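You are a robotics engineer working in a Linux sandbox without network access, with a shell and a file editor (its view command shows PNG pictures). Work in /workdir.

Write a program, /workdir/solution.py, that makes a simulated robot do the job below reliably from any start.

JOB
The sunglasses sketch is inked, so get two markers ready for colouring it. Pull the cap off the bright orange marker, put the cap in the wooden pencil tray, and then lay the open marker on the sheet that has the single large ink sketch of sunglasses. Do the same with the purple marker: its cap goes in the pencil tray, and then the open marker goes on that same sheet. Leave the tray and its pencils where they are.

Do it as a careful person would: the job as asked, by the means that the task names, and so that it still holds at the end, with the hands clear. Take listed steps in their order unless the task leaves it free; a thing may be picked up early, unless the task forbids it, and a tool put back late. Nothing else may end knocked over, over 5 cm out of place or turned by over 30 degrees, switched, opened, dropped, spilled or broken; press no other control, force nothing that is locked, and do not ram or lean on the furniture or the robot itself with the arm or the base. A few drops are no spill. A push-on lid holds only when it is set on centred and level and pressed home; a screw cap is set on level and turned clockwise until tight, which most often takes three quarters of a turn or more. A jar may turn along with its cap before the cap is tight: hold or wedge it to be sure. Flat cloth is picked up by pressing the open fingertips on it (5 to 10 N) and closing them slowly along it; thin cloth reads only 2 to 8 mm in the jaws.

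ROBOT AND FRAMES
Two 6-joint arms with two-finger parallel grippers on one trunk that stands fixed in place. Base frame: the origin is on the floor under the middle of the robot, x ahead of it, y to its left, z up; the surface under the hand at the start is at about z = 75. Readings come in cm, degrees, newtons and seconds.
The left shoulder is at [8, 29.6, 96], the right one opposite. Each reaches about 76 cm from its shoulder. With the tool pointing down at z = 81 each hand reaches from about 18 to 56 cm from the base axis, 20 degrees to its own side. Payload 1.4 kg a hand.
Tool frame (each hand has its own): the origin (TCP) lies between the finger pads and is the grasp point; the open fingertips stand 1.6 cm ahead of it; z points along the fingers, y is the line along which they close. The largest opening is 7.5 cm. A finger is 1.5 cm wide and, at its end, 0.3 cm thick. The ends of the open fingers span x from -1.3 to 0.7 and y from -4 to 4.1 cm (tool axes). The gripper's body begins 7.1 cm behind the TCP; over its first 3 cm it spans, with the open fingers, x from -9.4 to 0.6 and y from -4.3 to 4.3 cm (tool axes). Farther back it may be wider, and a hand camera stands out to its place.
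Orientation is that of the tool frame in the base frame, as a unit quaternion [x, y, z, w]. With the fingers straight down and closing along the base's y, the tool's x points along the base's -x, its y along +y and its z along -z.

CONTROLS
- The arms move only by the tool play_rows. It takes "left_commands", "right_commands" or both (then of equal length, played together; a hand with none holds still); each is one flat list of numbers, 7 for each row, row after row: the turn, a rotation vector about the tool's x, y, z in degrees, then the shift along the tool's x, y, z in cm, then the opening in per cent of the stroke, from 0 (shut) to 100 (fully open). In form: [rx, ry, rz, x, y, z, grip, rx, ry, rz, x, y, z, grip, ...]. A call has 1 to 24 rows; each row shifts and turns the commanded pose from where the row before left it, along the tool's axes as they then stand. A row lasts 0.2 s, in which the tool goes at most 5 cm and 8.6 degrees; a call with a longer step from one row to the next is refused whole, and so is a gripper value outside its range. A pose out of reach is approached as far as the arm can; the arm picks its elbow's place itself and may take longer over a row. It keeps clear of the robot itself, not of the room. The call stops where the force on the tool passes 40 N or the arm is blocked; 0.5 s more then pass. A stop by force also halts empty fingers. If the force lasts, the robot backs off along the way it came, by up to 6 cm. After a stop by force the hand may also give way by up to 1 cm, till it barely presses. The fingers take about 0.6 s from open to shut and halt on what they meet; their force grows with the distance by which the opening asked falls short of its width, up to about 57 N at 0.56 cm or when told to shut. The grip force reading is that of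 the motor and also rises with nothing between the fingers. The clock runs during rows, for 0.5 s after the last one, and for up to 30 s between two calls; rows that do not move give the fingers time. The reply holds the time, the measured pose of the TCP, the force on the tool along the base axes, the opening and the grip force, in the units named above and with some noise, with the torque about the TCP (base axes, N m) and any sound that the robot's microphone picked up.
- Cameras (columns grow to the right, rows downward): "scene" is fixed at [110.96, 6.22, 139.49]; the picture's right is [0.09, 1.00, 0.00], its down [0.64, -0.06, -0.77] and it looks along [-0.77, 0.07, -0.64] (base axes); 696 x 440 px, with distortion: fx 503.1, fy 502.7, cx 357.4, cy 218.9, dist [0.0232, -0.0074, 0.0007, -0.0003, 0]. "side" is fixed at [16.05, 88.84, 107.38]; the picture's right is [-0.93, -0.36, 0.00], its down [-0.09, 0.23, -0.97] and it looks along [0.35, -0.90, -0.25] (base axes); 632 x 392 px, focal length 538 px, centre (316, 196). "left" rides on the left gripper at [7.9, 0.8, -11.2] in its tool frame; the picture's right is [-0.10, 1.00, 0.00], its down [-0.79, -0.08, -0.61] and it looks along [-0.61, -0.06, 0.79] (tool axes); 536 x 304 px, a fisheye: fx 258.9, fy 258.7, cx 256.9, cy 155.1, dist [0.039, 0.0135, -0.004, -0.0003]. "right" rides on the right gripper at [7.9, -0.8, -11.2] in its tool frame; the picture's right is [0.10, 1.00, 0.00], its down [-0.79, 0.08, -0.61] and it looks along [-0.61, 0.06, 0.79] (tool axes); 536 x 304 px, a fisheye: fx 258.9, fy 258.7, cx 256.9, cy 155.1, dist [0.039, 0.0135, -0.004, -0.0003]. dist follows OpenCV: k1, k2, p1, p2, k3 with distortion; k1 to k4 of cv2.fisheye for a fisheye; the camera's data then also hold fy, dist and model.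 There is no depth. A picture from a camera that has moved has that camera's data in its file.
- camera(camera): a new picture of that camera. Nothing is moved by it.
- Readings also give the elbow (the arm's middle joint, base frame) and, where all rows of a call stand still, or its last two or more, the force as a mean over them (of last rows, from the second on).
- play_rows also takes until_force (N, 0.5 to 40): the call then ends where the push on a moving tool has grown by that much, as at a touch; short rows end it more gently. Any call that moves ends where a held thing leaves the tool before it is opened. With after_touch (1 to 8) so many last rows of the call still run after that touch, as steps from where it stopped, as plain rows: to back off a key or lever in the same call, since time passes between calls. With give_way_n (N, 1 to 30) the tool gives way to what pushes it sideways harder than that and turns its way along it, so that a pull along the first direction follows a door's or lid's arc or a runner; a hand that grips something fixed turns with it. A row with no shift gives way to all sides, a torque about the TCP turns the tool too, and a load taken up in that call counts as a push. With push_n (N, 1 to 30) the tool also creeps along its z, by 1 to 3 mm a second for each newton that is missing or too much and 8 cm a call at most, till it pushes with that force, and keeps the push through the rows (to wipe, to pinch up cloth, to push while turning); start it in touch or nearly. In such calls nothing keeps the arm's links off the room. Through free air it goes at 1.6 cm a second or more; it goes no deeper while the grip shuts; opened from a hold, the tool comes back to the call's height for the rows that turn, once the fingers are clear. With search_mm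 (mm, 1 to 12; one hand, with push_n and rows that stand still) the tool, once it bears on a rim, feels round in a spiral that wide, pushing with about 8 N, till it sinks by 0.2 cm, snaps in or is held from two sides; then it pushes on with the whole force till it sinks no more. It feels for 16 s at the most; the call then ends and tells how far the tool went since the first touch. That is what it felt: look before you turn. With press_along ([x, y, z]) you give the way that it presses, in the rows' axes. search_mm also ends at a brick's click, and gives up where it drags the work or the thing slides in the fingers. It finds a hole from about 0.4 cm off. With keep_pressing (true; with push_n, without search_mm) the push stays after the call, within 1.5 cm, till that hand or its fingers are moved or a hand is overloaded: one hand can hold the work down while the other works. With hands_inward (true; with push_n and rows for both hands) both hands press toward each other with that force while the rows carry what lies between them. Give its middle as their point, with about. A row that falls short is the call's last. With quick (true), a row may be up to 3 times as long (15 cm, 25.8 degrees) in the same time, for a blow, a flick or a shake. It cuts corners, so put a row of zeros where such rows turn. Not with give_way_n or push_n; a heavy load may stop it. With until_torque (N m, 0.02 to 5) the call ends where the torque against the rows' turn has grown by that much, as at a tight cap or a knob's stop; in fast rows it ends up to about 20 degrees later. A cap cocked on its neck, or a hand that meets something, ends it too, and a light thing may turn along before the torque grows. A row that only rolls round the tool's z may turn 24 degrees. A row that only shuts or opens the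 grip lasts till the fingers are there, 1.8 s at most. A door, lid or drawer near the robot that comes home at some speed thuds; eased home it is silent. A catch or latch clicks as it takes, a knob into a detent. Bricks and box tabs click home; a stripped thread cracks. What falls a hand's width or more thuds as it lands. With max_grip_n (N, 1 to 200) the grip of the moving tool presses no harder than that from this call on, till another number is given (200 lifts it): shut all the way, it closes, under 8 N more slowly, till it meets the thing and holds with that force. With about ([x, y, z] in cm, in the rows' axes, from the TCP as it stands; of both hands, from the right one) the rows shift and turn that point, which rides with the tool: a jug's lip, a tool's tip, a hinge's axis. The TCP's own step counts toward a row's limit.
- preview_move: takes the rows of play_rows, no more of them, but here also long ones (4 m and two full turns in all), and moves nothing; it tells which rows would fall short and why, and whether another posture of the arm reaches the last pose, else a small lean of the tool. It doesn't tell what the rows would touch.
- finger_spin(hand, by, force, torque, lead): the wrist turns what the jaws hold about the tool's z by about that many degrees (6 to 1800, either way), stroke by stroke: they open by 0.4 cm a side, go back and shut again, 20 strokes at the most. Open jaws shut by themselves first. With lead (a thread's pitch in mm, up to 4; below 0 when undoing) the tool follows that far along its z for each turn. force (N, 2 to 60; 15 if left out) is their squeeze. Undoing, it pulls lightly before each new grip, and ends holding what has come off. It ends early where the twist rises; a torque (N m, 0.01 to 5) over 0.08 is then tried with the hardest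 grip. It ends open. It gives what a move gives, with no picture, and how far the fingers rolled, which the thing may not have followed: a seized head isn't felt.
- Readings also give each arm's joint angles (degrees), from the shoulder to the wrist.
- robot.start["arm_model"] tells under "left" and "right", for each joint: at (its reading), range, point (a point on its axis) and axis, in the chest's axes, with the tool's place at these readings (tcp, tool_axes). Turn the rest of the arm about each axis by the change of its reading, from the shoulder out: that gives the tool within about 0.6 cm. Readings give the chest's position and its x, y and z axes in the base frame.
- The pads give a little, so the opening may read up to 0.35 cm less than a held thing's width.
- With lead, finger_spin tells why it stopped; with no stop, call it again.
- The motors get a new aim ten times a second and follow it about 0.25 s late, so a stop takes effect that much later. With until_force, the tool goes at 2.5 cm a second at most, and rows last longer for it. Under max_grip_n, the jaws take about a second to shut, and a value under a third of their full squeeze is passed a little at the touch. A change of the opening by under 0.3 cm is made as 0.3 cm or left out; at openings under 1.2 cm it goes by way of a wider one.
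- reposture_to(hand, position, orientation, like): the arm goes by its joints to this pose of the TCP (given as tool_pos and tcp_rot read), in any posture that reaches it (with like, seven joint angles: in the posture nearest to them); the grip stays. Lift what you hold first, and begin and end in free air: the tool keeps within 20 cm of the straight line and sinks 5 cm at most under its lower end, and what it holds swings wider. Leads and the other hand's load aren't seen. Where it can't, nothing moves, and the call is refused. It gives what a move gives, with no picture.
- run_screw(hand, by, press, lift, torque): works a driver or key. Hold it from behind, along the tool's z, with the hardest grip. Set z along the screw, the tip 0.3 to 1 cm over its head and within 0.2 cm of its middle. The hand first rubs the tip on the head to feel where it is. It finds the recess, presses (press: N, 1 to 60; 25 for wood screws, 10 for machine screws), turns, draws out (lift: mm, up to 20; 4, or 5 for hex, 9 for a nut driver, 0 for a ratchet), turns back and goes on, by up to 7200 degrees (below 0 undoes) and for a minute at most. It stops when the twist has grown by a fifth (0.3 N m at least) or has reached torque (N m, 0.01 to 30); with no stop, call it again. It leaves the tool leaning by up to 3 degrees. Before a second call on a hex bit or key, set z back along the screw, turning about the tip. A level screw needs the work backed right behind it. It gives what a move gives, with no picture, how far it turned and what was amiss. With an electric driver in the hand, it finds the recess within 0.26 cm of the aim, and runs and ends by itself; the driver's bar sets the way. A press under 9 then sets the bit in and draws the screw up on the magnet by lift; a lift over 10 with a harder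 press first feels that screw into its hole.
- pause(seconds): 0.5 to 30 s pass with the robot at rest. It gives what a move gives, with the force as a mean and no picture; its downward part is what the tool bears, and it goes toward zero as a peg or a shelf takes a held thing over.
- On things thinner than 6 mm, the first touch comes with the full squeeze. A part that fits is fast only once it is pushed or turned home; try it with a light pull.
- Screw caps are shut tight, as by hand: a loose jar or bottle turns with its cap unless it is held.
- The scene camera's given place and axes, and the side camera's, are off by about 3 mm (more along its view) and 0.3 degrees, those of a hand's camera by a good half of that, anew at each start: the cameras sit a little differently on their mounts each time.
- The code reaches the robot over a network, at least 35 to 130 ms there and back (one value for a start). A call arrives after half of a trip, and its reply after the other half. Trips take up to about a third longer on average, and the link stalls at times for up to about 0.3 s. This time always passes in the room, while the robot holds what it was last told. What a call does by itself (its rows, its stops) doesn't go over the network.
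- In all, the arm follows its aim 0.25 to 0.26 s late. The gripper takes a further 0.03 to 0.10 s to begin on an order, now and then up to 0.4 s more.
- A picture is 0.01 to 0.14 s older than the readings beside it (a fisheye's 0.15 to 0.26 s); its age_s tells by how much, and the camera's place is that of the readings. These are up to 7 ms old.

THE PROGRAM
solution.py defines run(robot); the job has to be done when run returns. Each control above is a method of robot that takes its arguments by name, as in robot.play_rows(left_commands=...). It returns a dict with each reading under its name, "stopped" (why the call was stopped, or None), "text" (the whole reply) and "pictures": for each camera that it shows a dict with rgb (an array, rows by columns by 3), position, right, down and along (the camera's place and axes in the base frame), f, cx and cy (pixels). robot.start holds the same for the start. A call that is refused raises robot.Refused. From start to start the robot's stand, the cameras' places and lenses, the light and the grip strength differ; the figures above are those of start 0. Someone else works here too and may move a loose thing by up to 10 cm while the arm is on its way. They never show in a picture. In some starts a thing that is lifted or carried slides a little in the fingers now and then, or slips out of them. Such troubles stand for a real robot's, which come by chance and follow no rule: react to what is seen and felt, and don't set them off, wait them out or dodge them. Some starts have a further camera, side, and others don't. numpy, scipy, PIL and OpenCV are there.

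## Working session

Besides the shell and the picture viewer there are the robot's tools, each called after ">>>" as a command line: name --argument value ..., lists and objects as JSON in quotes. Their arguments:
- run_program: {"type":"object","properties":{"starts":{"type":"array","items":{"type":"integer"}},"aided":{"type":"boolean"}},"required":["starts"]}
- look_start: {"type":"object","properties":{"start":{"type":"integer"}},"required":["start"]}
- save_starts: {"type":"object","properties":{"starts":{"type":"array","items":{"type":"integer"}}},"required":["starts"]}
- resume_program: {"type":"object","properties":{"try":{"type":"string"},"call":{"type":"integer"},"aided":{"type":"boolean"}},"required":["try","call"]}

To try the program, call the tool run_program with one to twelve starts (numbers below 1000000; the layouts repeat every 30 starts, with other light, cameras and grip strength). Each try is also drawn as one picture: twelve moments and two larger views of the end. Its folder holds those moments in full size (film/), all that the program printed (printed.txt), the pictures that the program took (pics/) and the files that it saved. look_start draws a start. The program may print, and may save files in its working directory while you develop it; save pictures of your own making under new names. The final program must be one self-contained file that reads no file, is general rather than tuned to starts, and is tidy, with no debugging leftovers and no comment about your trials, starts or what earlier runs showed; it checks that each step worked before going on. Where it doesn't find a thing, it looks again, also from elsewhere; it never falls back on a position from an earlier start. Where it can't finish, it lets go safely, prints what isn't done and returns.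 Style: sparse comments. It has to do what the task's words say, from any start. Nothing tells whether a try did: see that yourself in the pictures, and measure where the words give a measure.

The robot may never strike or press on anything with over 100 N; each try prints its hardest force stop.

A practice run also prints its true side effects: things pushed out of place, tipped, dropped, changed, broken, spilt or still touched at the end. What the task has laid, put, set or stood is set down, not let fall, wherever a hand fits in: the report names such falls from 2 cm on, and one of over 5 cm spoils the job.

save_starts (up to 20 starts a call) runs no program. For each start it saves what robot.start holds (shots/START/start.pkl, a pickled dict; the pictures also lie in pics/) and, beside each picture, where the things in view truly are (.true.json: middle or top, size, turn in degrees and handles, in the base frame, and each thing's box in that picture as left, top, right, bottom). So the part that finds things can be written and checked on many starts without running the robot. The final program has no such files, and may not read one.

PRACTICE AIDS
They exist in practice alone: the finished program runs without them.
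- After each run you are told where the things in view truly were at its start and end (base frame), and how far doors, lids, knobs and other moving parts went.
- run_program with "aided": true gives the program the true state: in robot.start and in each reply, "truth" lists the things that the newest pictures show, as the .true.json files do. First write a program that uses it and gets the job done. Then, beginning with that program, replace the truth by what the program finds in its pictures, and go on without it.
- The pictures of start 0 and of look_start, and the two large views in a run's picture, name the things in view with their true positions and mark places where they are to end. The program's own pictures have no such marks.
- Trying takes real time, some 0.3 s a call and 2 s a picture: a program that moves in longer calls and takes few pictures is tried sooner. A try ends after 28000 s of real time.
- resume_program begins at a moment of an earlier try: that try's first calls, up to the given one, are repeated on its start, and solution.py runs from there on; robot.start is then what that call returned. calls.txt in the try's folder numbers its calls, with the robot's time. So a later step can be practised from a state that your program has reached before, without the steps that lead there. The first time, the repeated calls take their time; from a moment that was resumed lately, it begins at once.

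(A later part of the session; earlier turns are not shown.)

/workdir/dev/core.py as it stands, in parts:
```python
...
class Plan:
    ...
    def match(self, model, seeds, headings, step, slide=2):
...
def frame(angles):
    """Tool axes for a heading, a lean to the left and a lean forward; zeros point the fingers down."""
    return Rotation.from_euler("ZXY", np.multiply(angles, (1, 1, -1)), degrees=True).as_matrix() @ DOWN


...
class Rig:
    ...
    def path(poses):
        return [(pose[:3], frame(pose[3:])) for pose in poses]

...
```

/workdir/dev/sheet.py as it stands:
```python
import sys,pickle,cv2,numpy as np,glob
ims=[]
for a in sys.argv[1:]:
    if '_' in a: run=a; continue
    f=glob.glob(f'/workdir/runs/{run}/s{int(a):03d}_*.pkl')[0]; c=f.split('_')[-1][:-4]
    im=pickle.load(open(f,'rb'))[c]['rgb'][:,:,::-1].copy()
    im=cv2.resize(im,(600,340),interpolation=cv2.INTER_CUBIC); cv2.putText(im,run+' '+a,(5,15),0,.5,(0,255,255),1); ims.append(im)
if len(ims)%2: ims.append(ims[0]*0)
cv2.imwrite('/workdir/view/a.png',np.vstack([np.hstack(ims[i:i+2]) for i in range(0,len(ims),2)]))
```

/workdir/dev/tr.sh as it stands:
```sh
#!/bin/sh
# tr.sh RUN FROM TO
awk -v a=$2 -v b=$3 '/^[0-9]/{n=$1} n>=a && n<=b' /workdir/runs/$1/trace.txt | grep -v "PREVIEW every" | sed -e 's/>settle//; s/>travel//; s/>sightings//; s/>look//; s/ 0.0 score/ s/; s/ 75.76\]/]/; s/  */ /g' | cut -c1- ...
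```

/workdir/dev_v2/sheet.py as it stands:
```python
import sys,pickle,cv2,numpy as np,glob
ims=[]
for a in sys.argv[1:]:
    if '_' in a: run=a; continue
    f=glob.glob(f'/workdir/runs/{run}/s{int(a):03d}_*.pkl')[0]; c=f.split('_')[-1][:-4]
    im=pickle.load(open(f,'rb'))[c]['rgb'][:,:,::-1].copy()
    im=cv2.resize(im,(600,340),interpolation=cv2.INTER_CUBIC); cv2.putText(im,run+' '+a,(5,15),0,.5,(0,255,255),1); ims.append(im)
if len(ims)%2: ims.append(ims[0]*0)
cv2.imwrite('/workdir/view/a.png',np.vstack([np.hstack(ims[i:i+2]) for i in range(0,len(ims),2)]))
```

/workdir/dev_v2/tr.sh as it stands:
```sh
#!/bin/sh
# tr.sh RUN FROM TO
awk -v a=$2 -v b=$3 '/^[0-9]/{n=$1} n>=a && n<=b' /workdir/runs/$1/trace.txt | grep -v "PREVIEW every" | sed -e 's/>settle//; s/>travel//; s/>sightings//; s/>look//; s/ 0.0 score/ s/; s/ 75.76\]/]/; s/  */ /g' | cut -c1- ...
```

>>> run_program --starts '[13,15,21,22,23,24,25,26]' --aided true

```text
start 13: the program ran to its end; ended at 304 s after 302 calls; force stops 3, the hardest at 47 N; side effects: none; picture: runs/013_start13/film.png
truly, at the start (base frame, cm): carrot orange marker middle [46.5, 6.0, 75.8], turned -90.0 degrees; pencil tray top [43.0, -18.0, 75.4], turned -90.0 degrees; sunglasses sketch middle [43.0, 25.0, 75.0], its own corners [[25.6, 28.2, 75.0], [35.5, 9.0, 75.0], [60.4, 21.8, 75.0], [50.5, 41.0, 75.0]], 100% lying open; grape purple marker middle [32.5, -3.0, 75.8], turned -90.0 degrees; grape purple marker cap middle [26.1, -3.0, 75.8], turned -90.0 degrees; green HB pencil middle [43.1, -15.9, 75.7], turned 90.0 degrees; pencil tray middle [43.0, -18.0, 75.8], turned -90.0 degrees; red 2B pencil middle [42.9, -18.0, 75.7], turned 90.0 degrees; white 2H pencil middle [42.7, -20.1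, 75.7], turned 90.0 degrees; carrot orange marker cap middle [52.9, 6.0, 75.8], turned -90.0 degrees; black felt pen cap middle [63.6, -31.2, 75.7], turned -120.0 degrees
truly, at the end (base frame, cm): carrot orange marker middle [41.6, 25.3, 75.8], turned -77.0 degrees; pencil tray top [43.0, -18.0, 75.4], turned -90.0 degrees; sunglasses sketch middle [42.9, 25.1, 75.0], its own corners [[25.6, 28.4, 75.0], [35.4, 9.1, 75.0], [60.3, 21.8, 75.0], [50.5, 41.0, 75.0]], 100% lying open; grape purple marker middle [44.7, 17.7, 75.8], turned -60.0 degrees; carrot orange marker cap middle [39.5, -19.0, 76.1], turned 89.0 degrees; white 2H pencil middle [42.7, -20.3, 75.7], turned 90.0 degrees; pencil tray middle [43.0, -18.0, 75.8], turned -90.0 degrees; red 2B pencil middle [42.9, -17.9, 75.7], turned 91.0 degrees; grape purple marker cap middle [45.6, -19.0, 76.1], turned -92.0 degrees; green HB pencil middle [43.1, -15.9, 75.7], turned 90.0 degrees; eraser middle [58.0, -46.0, 75.6], turned -20.0 degrees; black felt pen cap middle [63.6, -31.2, 75.7], turned -120.0 degrees; caliper slide middle [57.7, -56.7, 75.3], slid to 0.0 (shut 0.0, open 15.0); blank sheet middle [63.4, 48.2, 75.0], its own corners [[60.4, 65.6, 75.0], [45.8, 49.7, 75.0], [66.3, 30.8, 75.0], [81.0, 46.7, 75.0]], 100% lying open; caliper middle [57.4, -63.4, 75.2], turned -90.0 degrees
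truly, parts that move: caliper slide slides from 0 (shut) to 150 (open) mm: 0 at the start, 0 to 0 on the way, 0 at the end; ruler roller turns from 0 (shut) to 360 (open) degrees: 0.1 at the start, 0.1 to 0.1 on the way, 0.1 at the end
Setback: stopped in row 1 (right hand): the force on the tool passed its limit at 40 N (the readings are from after the stop); the commanded pose is now the measured one.
Setback: stopped in row 1 (right hand): the force on the tool passed its limit at 47 N (the readings are from after the stop); the commanded pose is now the measured one.
Setback: stopped in row 1 (right hand): the force on the tool passed its limit at 46 N (the readings are from after the stop); the commanded pose is now the measured one.
Setback: the sheet does not show under the hand.
Setback: the sheet does not show under the hand.
Setback: the sheet does not show under the hand.
Setback: the sheet does not show under the hand.
Setback: the sheet does not show under the hand.
Setback: the sheet does not show under the hand.
calls 302 time 303.9

start 15: the program ran to its end; ended at 168 s after 167 calls; force stops 0; side effects: none; picture: runs/013_start15/film.png
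truly, at the start (base frame, cm): carrot orange marker middle [46.5, 16.0, 75.8], turned -90.0 degrees; pencil tray top [43.0, -8.0, 75.4], turned -90.0 degrees; sunglasses sketch middle [43.0, 35.0, 75.0], its own corners [[25.6, 38.2, 75.0], [35.5, 19.0, 75.0], [60.4, 31.8, 75.0], [50.5, 51.0, 75.0]], 100% lying open; grape purple marker middle [32.5, 7.0, 75.8], turned -90.0 degrees; white 2H pencil middle [42.7, -10.1, 75.7], turned 90.0 degrees; red 2B pencil middle [42.9, -8.0, 75.7], turned 90.0 degrees; pencil tray middle [43.0, -8.0, 75.8], turned -90.0 degrees; green HB pencil middle [43.1, -5.9, 75.7], turned 90.0 degrees; grape purple marker cap middle [26.1, 7.0, 75.8], turned -90.0 degrees; black felt pen cap middle [63.6, -21.2, 75.7], turned -120.0 degrees; eraser middle [58.0, -36.0, 75.6], turned -20.0 degrees; carrot orange marker cap middle [52.9, 16.0, 75.8], turned -90.0 degrees; ruler roller middle [75.5, -10.8, 75.9], turned to 0.1 degrees (shut 0.0, open 360.0); caliper slide middle [57.7, -46.7, 75.3], slid to 0.0 (shut 0.0, open 15.0); rolling ruler middle [77.3, -9.8, 76.0], turned -61.0 degrees
truly, at the end (base frame, cm): carrot orange marker middle [40.4, 36.9, 75.8], turned -59.0 degrees; pencil tray top [43.0, -8.0, 75.4], turned -90.0 degrees; sunglasses sketch middle [43.0, 35.0, 75.0], its own corners [[25.7, 38.1, 75.0], [35.6, 19.0, 75.0], [60.4, 31.8, 75.0], [50.5, 51.0, 75.0]], 100% lying open; grape purple marker middle [43.9, 32.8, 75.8], turned -61.0 degrees; eraser middle [58.0, -36.0, 75.6], turned -20.0 degrees; carrot orange marker cap middle [39.8, -9.2, 76.1], turned -1.0 degrees; white 2H pencil middle [42.7, -10.2, 75.7], turned 90.0 degrees; caliper slide middle [57.7, -46.7, 75.3], slid to 0.0 (shut 0.0, open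 15.0); pencil tray middle [43.0, -8.0, 75.8], turned -90.0 degrees; red 2B pencil middle [42.9, -8.0, 75.7], turned 90.0 degrees; caliper middle [57.4, -53.4, 75.2], turned -90.0 degrees; grape purple marker cap middle [45.6, -7.0, 76.1], turned 97.0 degrees; green HB pencil middle [43.1, -5.9, 75.7], turned 90.0 degrees; black felt pen cap middle [63.6, -21.2, 75.7], turned -120.0 degrees; blank sheet middle [63.4, 58.2, 75.0], its own corners [[60.4, 75.6, 75.0], [45.8, 59.7, 75.0], [66.3, 40.8, 75.0], [81.0, 56.7, 75.0]], 100% lying open
truly, parts that move: ruler roller turns from 0 (shut) to 360 (open) degrees: 0.1 at the start, 0.1 to 0.1 on the way, 0.1 at the end; caliper slide slides from 0 (shut) to 150 (open) mm: 0 at the start, 0 to 0 on the way, 0 at the end
calls 167 time 167.7

start 21: the program ran to its end; ended at 186 s after 182 calls; force stops 0; side effects: none; picture: runs/013_start21/film.png
truly, at the start (base frame, cm): carrot orange marker middle [46.5, 11.0, 75.8], turned -90.0 degrees; pencil tray top [43.0, -13.0, 75.4], turned -90.0 degrees; sunglasses sketch middle [43.0, 30.0, 75.0], its own corners [[25.6, 33.2, 75.0], [35.5, 14.0, 75.0], [60.4, 26.8, 75.0], [50.5, 46.0, 75.0]], 100% lying open; grape purple marker middle [32.5, 2.0, 75.8], turned -90.0 degrees; grape purple marker cap middle [26.1, 2.0, 75.8], turned -90.0 degrees; white 2H pencil middle [42.7, -15.1, 75.7], turned 90.0 degrees; red 2B pencil middle [42.9, -13.0, 75.7], turned 90.0 degrees; pencil tray middle [43.0, -13.0, 75.8], turned -90.0 degrees; green HB pencil middle [43.1, -10.9, 75.7], turned 90.0 degrees; carrot orange marker cap middle [52.9, 11.0, 75.8], turned -90.0 degrees; black felt pen cap middle [63.6, -26.2, 75.7], turned -120.0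 degrees; eraser middle [58.0, -41.0, 75.6], turned -20.0 degrees
truly, at the end (base frame, cm): carrot orange marker middle [41.1, 31.6, 75.8], turned -60.0 degrees; pencil tray top [43.0, -13.0, 75.4], turned -90.0 degrees; sunglasses sketch middle [43.0, 30.0, 75.0], its own corners [[25.6, 33.2, 75.0], [35.5, 14.0, 75.0], [60.3, 26.8, 75.0], [50.4, 46.0, 75.0]], 100% lying open; grape purple marker middle [43.6, 27.2, 75.8], turned -56.0 degrees; carrot orange marker cap middle [40.7, -13.9, 76.1], turned -89.0 degrees; white 2H pencil middle [42.7, -15.3, 75.7], turned 91.0 degrees; pencil tray middle [43.0, -13.0, 75.8], turned -90.0 degrees; grape purple marker cap middle [46.0, -14.2, 76.1], turned -91.0 degrees; red 2B pencil middle [42.9, -12.8, 75.7], turned 90.0 degrees; green HB pencil middle [43.1, -10.9, 75.7], turned 90.0 degrees; eraser middle [58.0, -41.0, 75.6], turned -20.0 degrees; caliper slide middle [57.7, -51.7, 75.3], slid to 0.0 (shut 0.0, open 15.0); black felt pen cap middle [63.6, -26.2, 75.7], turned -120.0 degrees; caliper middle [57.4, -58.4, 75.2], turned -90.0 degrees; blank sheet middle [63.4, 53.2, 75.0], its own corners [[60.4, 70.6, 75.0], [45.8, 54.7, 75.0], [66.3, 35.8, 75.0], [81.0, 51.7, 75.0]], 100% lying open
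truly, parts that move: caliper slide slides from 0 (shut) to 150 (open) mm: 0 at the start, 0 to 0 on the way, 0 at the end; ruler roller turns from 0 (shut) to 360 (open) degrees: 0.1 at the start, 0.1 to 0.1 on the way, 0.1 at the end
Setback: the purple cap slipped out of the fingers.
calls 182 time 186.1

start 22: the program ran to its end; ended at 189 s after 179 calls; force stops 0; side effects: none; picture: runs/013_start22/film.png
truly, at the start (base frame, cm): carrot orange marker middle [46.5, 6.0, 75.8], turned -90.0 degrees; pencil tray top [43.0, -18.0, 75.4], turned -90.0 degrees; sunglasses sketch middle [43.0, 25.0, 75.0], its own corners [[25.6, 28.2, 75.0], [35.5, 9.0, 75.0], [60.4, 21.8, 75.0], [50.5, 41.0, 75.0]], 100% lying open; grape purple marker middle [32.5, -3.0, 75.8], turned -90.0 degrees; grape purple marker cap middle [26.1, -3.0, 75.8], turned -90.0 degrees; green HB pencil middle [43.1, -15.9, 75.7], turned 90.0 degrees; red 2B pencil middle [42.9, -18.0, 75.7], turned 90.0 degrees; pencil tray middle [43.0, -18.0, 75.8], turned -90.0 degrees; white 2H pencil middle [42.7, -20.1, 75.7], turned 90.0 degrees; carrot orange marker cap middle [52.9, 6.0, 75.8], turned -90.0 degrees
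truly, at the end (base frame, cm): carrot orange marker middle [40.9, 26.5, 75.8], turned -62.0 degrees; pencil tray top [43.0, -18.0, 75.4], turned -90.0 degrees; sunglasses sketch middle [43.0, 25.0, 75.0], its own corners [[25.6, 28.2, 75.0], [35.6, 9.0, 75.0], [60.4, 21.8, 75.0], [50.5, 41.0, 75.0]], 100% lying open; grape purple marker middle [44.3, 21.2, 75.8], turned -65.0 degrees; carrot orange marker cap middle [39.7, -19.0, 76.1], turned 89.0 degrees; white 2H pencil middle [42.7, -20.2, 75.7], turned 90.0 degrees; pencil tray middle [43.0, -18.0, 75.8], turned -90.0 degrees; red 2B pencil middle [42.9, -17.9, 75.7], turned 90.0 degrees; grape purple marker cap middle [45.7, -19.0, 76.1], turned 92.0 degrees; green HB pencil middle [43.1, -15.9, 75.7], turned 90.0 degrees; eraser middle [58.0, -46.0, 75.6], turned -20.0 degrees; black felt pen cap middle [63.6, -31.2, 75.7], turned -120.0 degrees; caliper slide middle [57.7, -56.7, 75.3], slid to 0.0 (shut 0.0, open 15.0); blank sheet middle [63.4, 48.2, 75.0], its own corners [[60.4, 65.6, 75.0], [45.8, 49.7, 75.0], [66.3, 30.8, 75.0], [81.0, 46.7, 75.0]], 100% lying open; caliper middle [57.4, -63.4, 75.2], turned -90.0 degrees
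truly, parts that move: caliper slide slides from 0 (shut) to 150 (open) mm: 0 at the start, 0 to 0 on the way, 0 at the end; ruler roller turns from 0 (shut) to 360 (open) degrees: 0.1 at the start, 0.1 to 0.1 on the way, 0.1 at the end
Setback: the orange cap slipped out of the fingers.
calls 179 time 188.7

start 23: the program ran to its end; ended at 158 s after 160 calls; force stops 0; side effects: none; picture: runs/013_start23/film.png
truly, at the start (base frame, cm): carrot orange marker middle [46.5, 11.0, 75.8], turned -90.0 degrees; pencil tray top [43.0, -13.0, 75.4], turned -90.0 degrees; sunglasses sketch middle [43.0, 30.0, 75.0], its own corners [[25.6, 33.2, 75.0], [35.5, 14.0, 75.0], [60.4, 26.8, 75.0], [50.5, 46.0, 75.0]], 100% lying open; grape purple marker middle [32.5, 2.0, 75.8], turned -90.0 degrees; white 2H pencil middle [42.7, -15.1, 75.7], turned 90.0 degrees; red 2B pencil middle [42.9, -13.0, 75.7], turned 90.0 degrees; pencil tray middle [43.0, -13.0, 75.8], turned -90.0 degrees; green HB pencil middle [43.1, -10.9, 75.7], turned 90.0 degrees; grape purple marker cap middle [26.1, 2.0, 75.8], turned -90.0 degrees; black felt pen cap middle [63.6, -26.2, 75.7], turned -120.0 degrees; carrot orange marker cap middle [52.9, 11.0, 75.8], turned -90.0 degrees; eraser middle [58.0, -41.0, 75.6], turned -20.0 degrees; ruler roller middle [75.5, -15.8, 75.9], turned to 0.1 degrees (shut 0.0, open 360.0); rolling ruler middle [77.3, -14.8, 76.0], turned -61.0 degrees; blank sheet middle [63.4, 53.2, 75.0], its own corners [[60.4, 70.6, 75.0], [45.8, 54.7, 75.0], [66.3, 35.8, 75.0], [81.0, 51.7, 75.0]], 100% lying open
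truly, at the end (base frame, cm): carrot orange marker middle [39.2, 30.6, 75.8], turned -57.0 degrees; pencil tray top [43.0, -13.0, 75.4], turned -90.0 degrees; sunglasses sketch middle [43.0, 30.0, 75.0], its own corners [[25.6, 33.2, 75.0], [35.5, 14.0, 75.0], [60.4, 26.8, 75.0], [50.5, 46.0, 75.0]], 100% lying open; grape purple marker middle [44.6, 25.3, 75.8], turned -64.0 degrees; carrot orange marker cap middle [40.9, -14.2, 76.1], turned -74.0 degrees; white 2H pencil middle [42.7, -15.2, 75.7], turned 91.0 degrees; pencil tray middle [43.0, -13.0, 75.8], turned -90.0 degrees; red 2B pencil middle [42.9, -13.0, 75.7], turned 89.0 degrees; grape purple marker cap middle [45.9, -11.9, 76.1], turned -93.0 degrees; green HB pencil middle [43.0, -10.7, 75.7], turned 90.0 degrees; eraser middle [58.0, -41.0, 75.6], turned -20.0 degrees; caliper slide middle [57.7, -51.7, 75.3], slid to 0.0 (shut 0.0, open 15.0); black felt pen cap middle [63.6, -26.2, 75.7], turned -120.0 degrees; caliper middle [57.4, -58.4, 75.2], turned -90.0 degrees; blank sheet middle [63.4, 53.2, 75.0], its own corners [[60.4, 70.6, 75.0], [45.8, 54.7, 75.0], [66.3, 35.8, 75.0], [81.0, 51.7, 75.0]], 100% lying open
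truly, parts that move: ruler roller turns from 0 (shut) to 360 (open) degrees: 0.1 at the start, 0.1 to 0.1 on the way, 0.1 at the end; caliper slide slides from 0 (shut) to 150 (open) mm: 0 at the start, 0 to 0 on the way, 0 at the end
calls 160 time 157.7

start 24: the program ran to its end; ended at 160 s after 165 calls; force stops 0; side effects: none; picture: runs/013_start24/film.png
truly, at the start (base frame, cm): carrot orange marker middle [46.5, 6.0, 75.8], turned -90.0 degrees; pencil tray top [43.0, -18.0, 75.4], turned -90.0 degrees; sunglasses sketch middle [43.0, 25.0, 75.0], its own corners [[25.6, 28.2, 75.0], [35.5, 9.0, 75.0], [60.4, 21.8, 75.0], [50.5, 41.0, 75.0]], 100% lying open; grape purple marker middle [32.5, -3.0, 75.8], turned -90.0 degrees; green HB pencil middle [43.1, -15.9, 75.7], turned 90.0 degrees; red 2B pencil middle [42.9, -18.0, 75.7], turned 90.0 degrees; pencil tray middle [43.0, -18.0, 75.8], turned -90.0 degrees; white 2H pencil middle [42.7, -20.1, 75.7], turned 90.0 degrees; grape purple marker cap middle [26.1, -3.0, 75.8], turned -90.0 degrees; carrot orange marker cap middle [52.9, 6.0, 75.8], turned -90.0 degrees; black felt pen cap middle [63.6, -31.2, 75.7], turned -120.0 degrees; eraser middle [58.0, -46.0, 75.6], turned -20.0 degrees; ruler roller middle [75.5, -20.8, 75.9], turned to 0.1 degrees (shut 0.0, open 360.0); rolling ruler middle [77.3, -19.8, 76.0], turned -61.0 degrees
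truly, at the end (base frame, cm): carrot orange marker middle [40.0, 26.4, 75.8], turned -56.0 degrees; pencil tray top [43.0, -18.0, 75.4], turned -90.0 degrees; sunglasses sketch middle [43.0, 25.0, 75.0], its own corners [[25.6, 28.1, 75.0], [35.6, 9.0, 75.0], [60.4, 21.8, 75.0], [50.4, 41.0, 75.0]], 100% lying open; grape purple marker middle [43.1, 23.9, 75.8], turned -65.0 degrees; carrot orange marker cap middle [40.0, -19.2, 76.1], turned 83.0 degrees; white 2H pencil middle [42.7, -20.2, 75.7], turned 91.0 degrees; pencil tray middle [43.0, -18.0, 75.8], turned -90.0 degrees; red 2B pencil middle [42.9, -17.8, 75.7], turned 89.0 degrees; grape purple marker cap middle [46.4, -19.1, 76.1], turned 96.0 degrees; green HB pencil middle [43.1, -15.9, 75.7], turned 90.0 degrees; eraser middle [58.0, -46.0, 75.6], turned -20.0 degrees; black felt pen cap middle [63.6, -31.2, 75.7], turned -120.0 degrees; caliper slide middle [57.7, -56.7, 75.3], slid to 0.0 (shut 0.0, open 15.0); blank sheet middle [63.4, 48.2, 75.0], its own corners [[60.4, 65.6, 75.0], [45.8, 49.7, 75.0], [66.3, 30.8, 75.0], [81.0, 46.7, 75.0]], 100% lying open; caliper middle [57.4, -63.4, 75.2], turned -90.0 degrees
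truly, parts that move: ruler roller turns from 0 (shut) to 360 (open) degrees: 0.1 at the start, 0.1 to 0.1 on the way, 0.1 at the end; caliper slide slides from 0 (shut) to 150 (open) mm: 0 at the start, 0 to 0 on the way, 0 at the end
calls 165 time 159.9

start 25: the program ran to its end; ended at 153 s after 163 calls; force stops 0; side effects: none; picture: runs/013_start25/film.png
truly, at the start (base frame, cm): carrot orange marker middle [46.5, 11.0, 75.8], turned -90.0 degrees; pencil tray top [43.0, -13.0, 75.4], turned -90.0 degrees; sunglasses sketch middle [43.0, 30.0, 75.0], its own corners [[25.6, 33.2, 75.0], [35.5, 14.0, 75.0], [60.4, 26.8, 75.0], [50.5, 46.0, 75.0]], 100% lying open; grape purple marker middle [32.5, 2.0, 75.8], turned -90.0 degrees; grape purple marker cap middle [26.1, 2.0, 75.8], turned -90.0 degrees; green HB pencil middle [43.1, -10.9, 75.7], turned 90.0 degrees; pencil tray middle [43.0, -13.0, 75.8], turned -90.0 degrees; red 2B pencil middle [42.9, -13.0, 75.7], turned 90.0 degrees; white 2H pencil middle [42.7, -15.1, 75.7], turned 90.0 degrees; carrot orange marker cap middle [52.9, 11.0, 75.8], turned -90.0 degrees
truly, at the end (base frame, cm): carrot orange marker middle [41.5, 32.6, 75.8], turned -58.0 degrees; pencil tray top [43.0, -13.0, 75.4], turned -90.0 degrees; sunglasses sketch middle [43.0, 30.0, 75.0], its own corners [[25.6, 33.2, 75.0], [35.5, 14.0, 75.0], [60.4, 26.8, 75.0], [50.5, 46.0, 75.0]], 100% lying open; grape purple marker middle [44.5, 27.7, 75.8], turned -63.0 degrees; carrot orange marker cap middle [40.6, -14.1, 76.1], turned -1.0 degrees; white 2H pencil middle [42.7, -15.2, 75.7], turned 90.0 degrees; pencil tray middle [43.0, -13.0, 75.8], turned -90.0 degrees; red 2B pencil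 middle [42.9, -13.0, 75.7], turned 90.0 degrees; grape purple marker cap middle [46.7, -14.0, 76.1], turned 92.0 degrees; green HB pencil middle [43.1, -10.9, 75.7], turned 90.0 degrees; eraser middle [58.0, -41.0, 75.6], turned -20.0 degrees; caliper slide middle [57.7, -51.7, 75.3], slid to 0.0 (shut 0.0, open 15.0); black felt pen cap middle [63.6, -26.2, 75.7], turned -120.0 degrees; caliper middle [57.4, -58.4, 75.2], turned -90.0 degrees; blank sheet middle [63.4, 53.2, 75.0], its own corners [[60.4, 70.6, 75.0], [45.8, 54.7, 75.0], [66.3, 35.8, 75.0], [81.0, 51.7, 75.0]], 100% lying open
truly, parts that move: caliper slide slides from 0 (shut) to 150 (open) mm: 0 at the start, 0 to 0 on the way, 0 at the end; ruler roller turns from 0 (shut) to 360 (open) degrees: 0.1 at the start, 0.1 to 0.1 on the way, 0.1 at the end
calls 163 time 152.7

start 26: the program ran to its end; ended at 157 s after 164 calls; force stops 0; side effects: none; picture: runs/013_start26/film.png
truly, at the start (base frame, cm): carrot orange marker middle [46.5, 11.0, 75.8], turned -90.0 degrees; pencil tray top [43.0, -13.0, 75.4], turned -90.0 degrees; sunglasses sketch middle [43.0, 30.0, 75.0], its own corners [[25.6, 33.2, 75.0], [35.5, 14.0, 75.0], [60.4, 26.8, 75.0], [50.5, 46.0, 75.0]], 100% lying open; grape purple marker middle [32.5, 2.0, 75.8], turned -90.0 degrees; grape purple marker cap middle [26.1, 2.0, 75.8], turned -90.0 degrees; green HB pencil middle [43.1, -10.9, 75.7], turned 90.0 degrees; pencil tray middle [43.0, -13.0, 75.8], turned -90.0 degrees; red 2B pencil middle [42.9, -13.0, 75.7], turned 90.0 degrees; white 2H pencil middle [42.7, -15.1, 75.7], turned 90.0 degrees; carrot orange marker cap middle [52.9, 11.0, 75.8], turned -90.0 degrees
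truly, at the end (base frame, cm): carrot orange marker middle [40.4, 32.7, 75.8], turned -58.0 degrees; pencil tray top [43.0, -13.0, 75.4], turned -90.0 degrees; sunglasses sketch middle [43.0, 30.0, 75.0], its own corners [[25.7, 33.1, 75.0], [35.6, 14.0, 75.0], [60.4, 26.9, 75.0], [50.4, 46.0, 75.0]], 100% lying open; grape purple marker middle [44.2, 27.4, 75.8], turned -63.0 degrees; carrot orange marker cap middle [39.7, -14.2, 76.1], turned -88.0 degrees; white 2H pencil middle [42.7, -15.2, 75.7], turned 90.0 degrees; grape purple marker cap middle [45.2, -14.1, 76.1], turned 91.0 degrees; pencil tray middle [43.0, -13.0, 75.8], turned -90.0 degrees; red 2B pencil middle [42.9, -12.9, 75.7], turned 90.0 degrees; green HB pencil middle [43.1, -10.9, 75.7], turned 90.0 degrees; eraser middle [58.0, -41.0, 75.6], turned -20.0 degrees; caliper slide middle [57.7, -51.7, 75.3], slid to 0.0 (shut 0.0, open 15.0); black felt pen cap middle [63.6, -26.2, 75.7], turned -120.0 degrees; caliper middle [57.4, -58.4, 75.2], turned -90.0 degrees; blank sheet middle [63.4, 53.2, 75.0], its own corners [[60.4, 70.6, 75.0], [45.8, 54.7, 75.0], [66.3, 35.8, 75.0], [81.0, 51.7, 75.0]], 100% lying open
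truly, parts that move: caliper slide slides from 0 (shut) to 150 (open) mm: 0 at the start, 0 to 0 on the way, 0 at the end; ruler roller turns from 0 (shut) to 360 (open) degrees: 0.1 at the start, 0.1 to 0.1 on the way, 0.1 at the end
calls 164 time 157.3
```

```bash
cd /workdir && sed -i 's/| cut -c1/| sed -e "s,  *('"'"'[cg][ar].*,,"| cut -c1/' dev/tr.sh && grep -n -B1 SETBACK runs/013_start13/trace.txt | grep -v SETBACK | cut -c1-60 | grep -v '^--' | head -5; n=$(grep -B1 SETBACK runs/013_start13/trace.txt | head -1 | cut -d' ' -f1); dev/tr.sh 013_start13 $((n-18)) $((n+4)) 190
```

```text
61-42 42.7 uncap>pull_cap>grip>play R[47.29, 1.87, 77.88][0,
92-64 68.9 uncap>pull_cap>grip>play R[47.07, 1.86, 77.69][0,
127-86 95.3 uncap>pull_cap>grip>play R[47.28, 1.68, 77.88][-
364-      sheet [43.06 21.43 75.  ] 33.9 0.0 score 0.45
382-      sheet [43.06 21.43 75.  ] 33.9 0.0 score 0.45
24 25.8 uncap>reach_for_cap R[46.07, -6.67, 85.92][0, 50, 0] w5.61 F[-4, -1, 1]
25 CAM right uncap>reach_for_cap>sight_cap
 capped_end orange [39.66 -0.63 79.81] -6.0 -0.11 score 0.56
 fit_rod [40.82 2.59 76.83] -4.1 -0.04 score 0.76
 capped_end orange [35.58 1.42 86.88] -6.4 -0.12 score 0.49
 fit_rod [35.3 -0.14 87.63] -7.6 -0.13 score 0.41
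 capped_end orange [40.61 1.59 77.79] -6.7 -0.13 score 0.55
 fit_rod [41.1 3.27 76.31] -5.8 -0.04 score 0.73
26 27.6 uncap>reach_for_cap R[46.9, -0.75, 79.4][-7, 51, -6] w5.61 F[-4, -2, 2]
27 CAM right uncap>reach_for_cap>sight_cap
 capped_end orange [41.62 2.53 76.79] -4.6 -0.05 score 0.77
 fit_rod [41.01 2.43 76.76] -4.2 s 0.8
28 29.1 uncap>reach_for_cap R[47.62, 0.32, 78.42][-5, 50, -4] w4.9 F[-8, -4, 3]
29 30.1 uncap>reach_for_cap R[47.62, 0.37, 78.42][-5, 50, -4] w4.9 F[-1, -4, 4]
30 31.1 uncap>reach_for_cap R[47.62, 0.38, 78.38][-5, 50, -4] w4.9 F[1, -5, 6]
31 32.1 uncap>reach_for_cap R[47.6, 0.38, 78.37][-4, 50, -3] w4.9 F[4, -4, 7]
32 CAM right uncap>reach_for_cap>sight_cap
 capped_end orange [41.41 2.49 76.87] -5.7 -0.03 score 0.75
 fit_rod [40.79 2.23 76.94] -3.9 s 0.84
33 33.5 uncap>reach_for_cap R[47.63, 0.8, 78.0][-4, 50, -2] w4.08 F[-5, -10, 10]
34 34.7 uncap>reach_for_cap R[47.66, 0.92, 77.96][-4, 50, -3] w4.08 F[-4, -11, 12]
35 35.9 uncap>reach_for_cap R[47.73, 1.11, 77.96][-5, 50, -4] w4.08 F[0, -13, 14]
36 37.0 uncap>reach_for_cap R[47.68, 1.15, 77.91][-5, 50, -3] w4.05 F[1, -16, 17]
37 CAM right uncap>reach_for_cap>sight_cap
 capped_end orange [40.88 2.1 76.78] -3.9 s 0.74
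 fit_rod [40.24 1.46 77.41] 0.7 -0.04 score 0.84
38 38.3 uncap>reach_for_cap R[47.55, 1.14, 77.84][-2, 51, -1] w4.05 F[3, -16, 17]
39 39.5 uncap>reach_for_cap R[47.46, 1.14, 77.82][-1, 52, 1] w4.05 F[4, -16, 19]
40 40.6 uncap>reach_for_cap R[47.42, 1.23, 77.81][0, 50, 1] w4.05 F[3, -17, 18]
41 41.6 uncap>reach_for_cap R[47.37, 1.26, 77.8][-1, 50, 1] w4.05 F[3, -17, 19]
42 42.7 uncap>pull_cap>grip>play R[47.29, 1.87, 77.88][0, 51, 2] w3.37 F[5, 2, 0] stopped: stopped in row 1 (right hand): the force on the tool passed its limit at 40 N (the readings are fro
SETBACK stopped in row 1 (right hand): the force on the tool passed its limit at 40 N (the readings are from after the stop); the commanded pose is now the measured one
43 43.5 uncap>pull_cap>grip>play R[47.44, 1.86, 78.18][1, 52, 2] w4.11 F[-1, 0, 0]
44 45.1 uncap>part_hands R[47.11, -3.88, 81.45][-1, 50, 1] w4.15 F[10, 1, -2]
45 47.3 uncap>part_hands L[36.07, 11.01, 80.99][0, -1, 16] w1.43 F[1, 0, -2] R[36.05, -14.12, 86.07][0, 1, 0] w4.15 F[4, 1, 0]
46 49.7 uncap>park R[29.94, -35.96, 92.04][0, 0, 0] w7.45 F[2, -1, 0]
```

```bash
cd /workdir && dev/tr.sh 013_start13 4 23 150; echo; grep -E "^(8|17|18|19|20|21|22|23|24|30|42|45) " runs/013_start13/trace.txt | sed -e "s/ [a-z>_]* [LR].*F\[[^]]*\]//" | cut -c1-220; python dev/sheet.py 013_start13 $(grep CAM runs/013_start13/trace.txt | awk '$1>4 && $1<38 {print $1}' | head -8)
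```

```text
4 5.2 uncap>take>home_in L[41.37, 6.33, 84.07][-1, 0, 1] w7.51 F[-5, 2, 0]
5 CAM left uncap>take>home_in
 marker orange [48.38 3.13] 0.0 s 0.98
6 PREVIEW left hand would fall short: row 6 (row 6: joint 4 at its end (1 is at the shoulder); short by 1.2 cm and 0.0 degrees; another posture of the
8 6.8 uncap>take>home_in L[42.17, 3.31, 81.65][0, 0, 13] w7.51 F[4, -2, 0]
9 CAM left uncap>take>home_in
 marker orange [47.92 2.78] 0.0 s 0.98
10 8.2 uncap>take>home_in L[44.83, 2.23, 80.79][0, -1, 17] w7.51 F[-9, 6, 1]
11 9.3 uncap>take>home_in L[45.08, 2.95, 79.63][0, 0, 15] w7.51 F[-9, 6, 1]
12 CAM left uncap>take>home_in
 marker orange [47.88 3.3 ] 0.0 s 0.98
13 10.7 uncap>take>close_on>grip>play L[45.12, 2.92, 79.62][0, 0, 15] w3.33 F[-4, 2, 1]
14 12.1 uncap>take>close_on>lower L[45.93, 3.11, 77.92][0, 0, 16] w3.33 F[0, 0, 3]
15 13.1 uncap>take>close_on>lower L[45.84, 3.16, 77.61][0, 0, 15] w3.33 F[-3, 2, 3]
16 14.1 uncap>take>close_on>lower L[45.84, 3.15, 77.59][0, 0, 16] w3.3 F[1, -2, 5]
17 15.1 uncap>take>close_on>lower L[45.82, 3.15, 77.56][0, 0, 16] w3.3 F[3, -3, 5]
18 16.1 uncap>take>close_on>lower L[45.77, 3.26, 77.65][0, 0, 15] w3.3 F[6, -4, 4]
19 17.5 uncap>take>close_on>grip>play L[45.77, 3.25, 77.62][0, 0, 15] w1.46 F[0, -1, 2]
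20 CAM left uncap>take>close_on>rise
21 19.1 uncap>take>close_on>rise L[44.79, 3.9, 78.83][0, 1, 13] w1.43 F[0, -1, -2]
22 20.3 uncap>take>close_on>rise L[45.88, 3.23, 81.06][0, -1, 15] w1.5 F[1, 0, -2]
23 22.5 uncap L[37.65, 0.65, 81.07][-1, -50, 16] w1.43 F[4, -3, -5]

8 6.8 ('caker', [46.5, 6.0, 75.8], -90.0, 90) ('grker', [32.5, -3.0, 75.8], -90.0, 90) ('grcap', [26.1, -3.0, 75.8], -90.0, 90) ('cacap', [52.9, 6.0, 75.8], -90.0, 90)
17 15.1 ('caker', [46.5, 6.0, 75.8], -90.0, 90) ('grker', [32.5, -3.0, 75.8], -90.0, 90) ('grcap', [26.1, -3.0, 75.8], -90.0, 90) ('cacap', [52.9, 6.0, 75.8], -90.0, 90)
18 16.1 ('caker', [46.5, 6.0, 75.8], -90.0, 90) ('grker', [32.5, -3.0, 75.8], -90.0, 90) ('grcap', [26.1, -3.0, 75.8], -90.0, 90) ('cacap', [52.9, 6.0, 75.8], -90.0, 90)
19 17.5 ('caker', [46.5, 5.2, 75.8], -92.0, 90) ('grker', [32.5, -3.0, 75.8], -90.0, 90) ('grcap', [26.1, -3.0, 75.8], -90.0, 90) ('cacap', [52.8, 5.0, 75.8], -92.0, 90)
20 CAM left uncap>take>close_on>rise>settle
21 19.1 ('caker', [45.4, 5.9, 77.0], -92.0, 93) ('grker', [32.5, -3.0, 75.8], -90.0, 90) ('grcap', [26.1, -3.0, 75.8], -90.0, 90) ('cacap', [51.8, 5.7, 76.7], -92.0, 93)
22 20.3 ('caker', [46.5, 5.2, 79.0], -91.0, 92) ('grker', [32.5, -3.0, 75.8], -90.0, 90) ('grcap', [26.1, -3.0, 75.8], -90.0, 90) ('cacap', [52.9, 5.1, 78.7], -91.0, 92)
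23 22.5 ('caker', [40.1, 0.8, 77.6], -85.0, 92) ('grker', [32.5, -3.0, 75.8], -90.0, 90) ('grcap', [26.1, -3.0, 75.8], -90.0, 90) ('cacap', [46.4, 1.0, 77.4], -85.0, 92)
24 25.8 ('caker', [40.1, 0.8, 77.6], -85.0, 92) ('grker', [32.5, -3.0, 75.8], -90.0, 90) ('grcap', [26.1, -3.0, 75.8], -90.0, 90) ('cacap', [46.4, 1.0, 77.4], -85.0, 92)
30 31.1 ('caker', [40.1, 0.8, 77.6], -85.0, 92) ('grker', [32.5, -3.0, 75.8], -90.0, 90) ('grcap', [26.1, -3.0, 75.8], -90.0, 90) ('cacap', [46.4, 1.0, 77.4], -85.0, 92)
42 42.7 stopped: stopped in row 1 (right hand): the force on the tool passed its limit at 40 N (the readings are from after the stop); the commanded pose is now the measured one ('caker', [39.7, 1.1, 77.3], -84.0, 93) ('
45 47.3 ('caker', [37.9, 12.8, 79.0], -91.0, 91) ('grker', [32.5, -3.0, 75.8], -90.0, 90) ('grcap', [26.1, -3.0, 75.8], -90.0, 90) ('cacap', [44.3, 12.7, 78.9], -91.0, 91)
```

View /workdir/view/a.png

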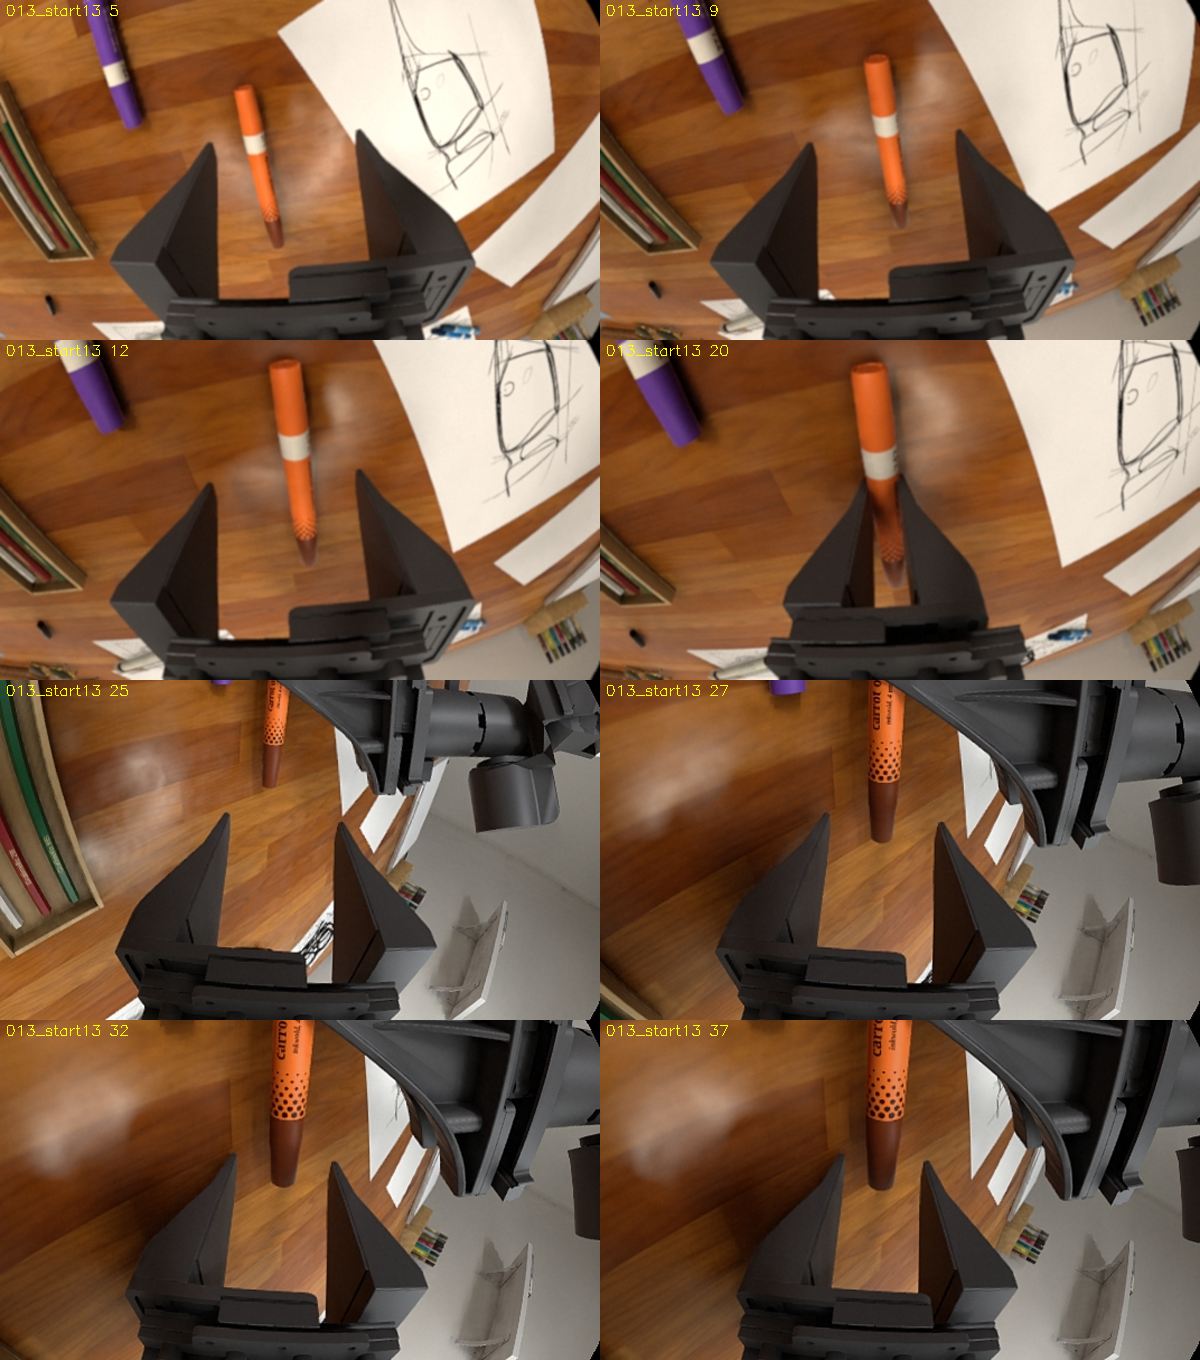

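```bash
cd /workdir && cat > dev/an.py <<'E'
import sys,re,glob,ast,numpy as np; sys.path.insert(0,'dev')
from core import frame
np.set_printoptions(precision=2,suppress=True,linewidth=170)
def rows(run):
    P={}
    for l in open(f'runs/{run}/trace.txt'):
        m=re.match(r'(\d+) ([\d.]+) (\S+)',l)
        if not m: continue
        for h,p,a,w in re.findall(r' ([LR])(\[.*?\])(\[.*?\]) w([\d.]+)',l): P[h]=(np.array(eval(p)),np.array(eval(a)),float(w))
        T={n:(np.array(eval(c)),eval(y),eval(t)) for n,c,y,t in re.findall(r"\('(\w+)', (\[.*?\]), (\S+), (\S+?)\)",l)}
        yield int(m[1]),m[3],dict(P),T,l
if __name__=='__main__':
  for run in sorted(glob.glob('runs/'+sys.argv[1]+'*')):
    R=list(rows(run[5:])); col='ca'
    for i,(n,who,P,T,l) in enumerate(R):
        if 'withdraw' in who: col='gr'
        if who.endswith('pull_cap>grip>play') and 1<P['R'][2]<2:
            c=T[col+'cap'][0]; m=T[col+'ker'][0]; j=i+1
            while 'pull_apart' in R[j][1]: j+=1
            e=R[j-2]
            print(run[9:],n,col,'cap',c,'err vs R',c-P['R'][0]-.45*frame(P['R'][1])[:,2],'w',P['R'][2],e[2]['R'][2],'steps',j-i-1,'F',4+1.5*(j-i-2),'pop' if 'pop' in R[j-1][4]+R[j-2][4] else 'SLIP')
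E
python dev/an.py 013; for s in 21 22; do n=$(grep -B1 SETBACK runs/013_start$s/trace.txt | head -1 | cut -d' ' -f1); grep -E "^($((n-2))|$((n-1))|$n|$((n+1))) " runs/013_start$s/trace.txt | sed 's/the commanded.*one//' | cut -c1-400; done
```

```text
start13 105 ca cap [46.   0.3 77.6] err vs R [-0.67 -0.24  0.11] w 1.33 1.33 steps 7 F 13.0 pop
start13 184 gr cap [37.2  0.2 78.9] err vs R [ 0.45 -0.02 -0.47] w 1.39 1.39 steps 7 F 13.0 pop
start15 32 ca cap [46.   0.4 81. ] err vs R [ 0.01 -1.16  0.11] w 1.4 1.4 steps 8 F 14.5 pop
start15 114 gr cap [38.   0.1 80.9] err vs R [ 0.37 -1.04 -0.09] w 1.4 1.4 steps 7 F 13.0 pop
start21 33 ca cap [45.7  0.5 80. ] err vs R [ 0.5  -0.62 -1.33] w 1.32 1.32 steps 8 F 14.5 pop
start21 111 gr cap [37.5  0.2 79.9] err vs R [ 1.48 -0.51 -1.64] w 1.35 1.35 steps 6 F 11.5 SLIP
start21 135 gr cap [37.8  0.2 80. ] err vs R [ 1.33 -0.6  -1.52] w 1.38 1.38 steps 8 F 14.5 pop
start22 30 ca cap [46.  -0.7 79.8] err vs R [-0.54  0.39 -0.15] w 1.33 1.33 steps 3 F 7.0 SLIP
start22 49 ca cap [45.9 -0.6 80.1] err vs R [-0.61  0.43 -0.2 ] w 1.33 1.33 steps 8 F 14.5 pop
start22 128 gr cap [37.8 -0.2 79.6] err vs R [ 0.35  0.59 -0.11] w 1.37 1.37 steps 7 F 13.0 pop
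start23 31 ca cap [45.4  0.5 80.7] err vs R [-0.04 -0.31 -0.63] w 1.33 1.33 steps 8 F 14.5 pop
start23 110 gr cap [37.8  0.8 80. ] err vs R [ 0.83 -0.28 -0.7 ] w 1.39 1.39 steps 7 F 13.0 pop
start24 30 ca cap [45.4 -0.5 81.2] err vs R [-0.09 -0.43 -0.23] w 1.33 1.33 steps 8 F 14.5 pop
start24 114 gr cap [37.3  0.  80.6] err vs R [ 0.73 -0.28 -0.41] w 1.37 1.37 steps 9 F 16.0 pop
start25 34 ca cap [45.5  0.1 80.9] err vs R [-0.16 -0.08 -1.07] w 1.33 1.33 steps 7 F 13.0 pop
start25 113 gr cap [37.7  0.1 80.7] err vs R [ 0.8  -0.12 -1.33] w 1.37 1.37 steps 5 F 10.0 pop
start26 29 ca cap [45.6  0.2 80.8] err vs R [ 0.07 -0.46 -0.58] w 1.35 1.33 steps 8 F 14.5 pop
start26 112 gr cap [37.8 -1.2 79.9] err vs R [ 0.87 -0.61 -0.47] w 1.39 1.39 steps 7 F 13.0 pop
115 114.7 uncap>pull_cap>pull_apart>play L[45.55, 0.8, 80.88][0, -50, 0] w1.43 F[-8, 0, 0] R[35.69, 0.61, 81.94][-4, 50, -4] w1.35 F[10, 0, 0] ('caker', [41.1, 31.6, 75.8], -60.0, 90) ('grker', [43.9, 0.2, 80.0], -90.0, 90) ('grcap', [37.5, 0.2, 80.0], -90.0, 90) ('cacap', [40.7, -14.0, 76.1], -90.0, 91)
116 115.7 uncap>pull_cap>pull_apart>play L[45.57, 0.82, 80.95][1, -50, -1] w1.43 F[-14, -1, -1] R[35.63, 0.6, 82.12][-5, 50, -4] w1.35 F[12, 1, -2] ('caker', [41.1, 31.6, 75.8], -60.0, 90) ('grker', [43.8, 0.2, 80.1], -90.0, 89) ('grcap', [37.5, 0.2, 80.1], -90.0, 89) ('cacap', [40.7, -14.0, 76.1], -90.0, 91)
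117 116.8 uncap>pull_cap>pull_apart>play L[51.81, 1.7, 83.51][-11, -49, 20] w1.43 F[1, 0, 0] R[29.61, 0.18, 82.19][-14, 46, -23] w0.0 F[0, 0, 0] stopped: stopped in row 2 (right hand): the held thing left the tool;  ('caker', [41.1, 31.6, 75.8], -60.0, 90) ('grker', [50.7, 1.3, 82.2], -101.0, 103) ('grcap', [44.5, 0.9, 80.8], -101.0, 103) ('cacap', [40.7, -14.0, 76.1], -90.0, 91)
118 117.8 uncap>pull_cap>grip>play R[29.6, 0.18, 82.15][-14, 46, -23] w4.15 F[1, 1, -1] ('caker', [41.1, 31.6, 75.8], -60.0, 90) ('grker', [50.6, 1.3, 82.2], -101.0, 103) ('grcap', [44.4, 0.9, 80.8], -101.0, 103) ('cacap', [40.7, -14.0, 76.1], -90.0, 91)
31 32.7 uncap>pull_cap>pull_apart>play L[37.32, 0.33, 81.23][-1, -50, 0] w1.41 F[10, -3, -6] R[46.71, -1.44, 80.38][-6, 50, -4] w1.33 F[-10, -1, 2] ('caker', [39.5, -0.3, 79.9], -93.0, 89) ('grker', [32.5, -3.0, 75.8], -90.0, 90) ('grcap', [26.1, -3.0, 75.8], -90.0, 90) ('cacap', [45.9, -0.5, 80.0], -93.0, 89)
32 33.7 uncap>pull_cap>pull_apart>play L[37.1, 0.49, 81.48][0, -49, -1] w1.41 F[9, -2, -5] R[46.64, -1.24, 80.63][-6, 50, -4] w1.33 F[3, 1, -1] ('caker', [39.4, -0.1, 80.1], -92.0, 89) ('grker', [32.5, -3.0, 75.8], -90.0, 90) ('grcap', [26.1, -3.0, 75.8], -90.0, 90) ('cacap', [45.8, -0.3, 80.2], -92.0, 89)
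33 35.2 uncap>pull_cap>pull_apart>play L[34.11, 0.69, 81.84][6, -49, -12] w1.41 F[-1, 1, 0] R[49.61, -1.88, 80.96][0, 50, 6] w0.0 F[1, 0, 0] stopped: stopped in row 2 (right hand): the held thing left the tool;  ('caker', [36.1, -0.1, 80.3], -86.0, 96) ('grker', [32.5, -3.0, 75.8], -90.0, 90) ('grcap', [26.1, -3.0, 75.8], -90.0, 90) ('cacap', [42.4, -0.5, 79.6], -86.0, 96)
34 36.5 uncap>pull_cap>grip>play R[49.62, -1.89, 81.03][0, 50, 6] w4.1 F[-4, -1, 0] ('caker', [36.1, -0.1, 80.3], -86.0, 96) ('grker', [32.5, -3.0, 75.8], -90.0, 90) ('grcap', [26.1, -3.0, 75.8], -90.0, 90) ('cacap', [42.4, -0.5, 79.6], -86.0, 96)
```

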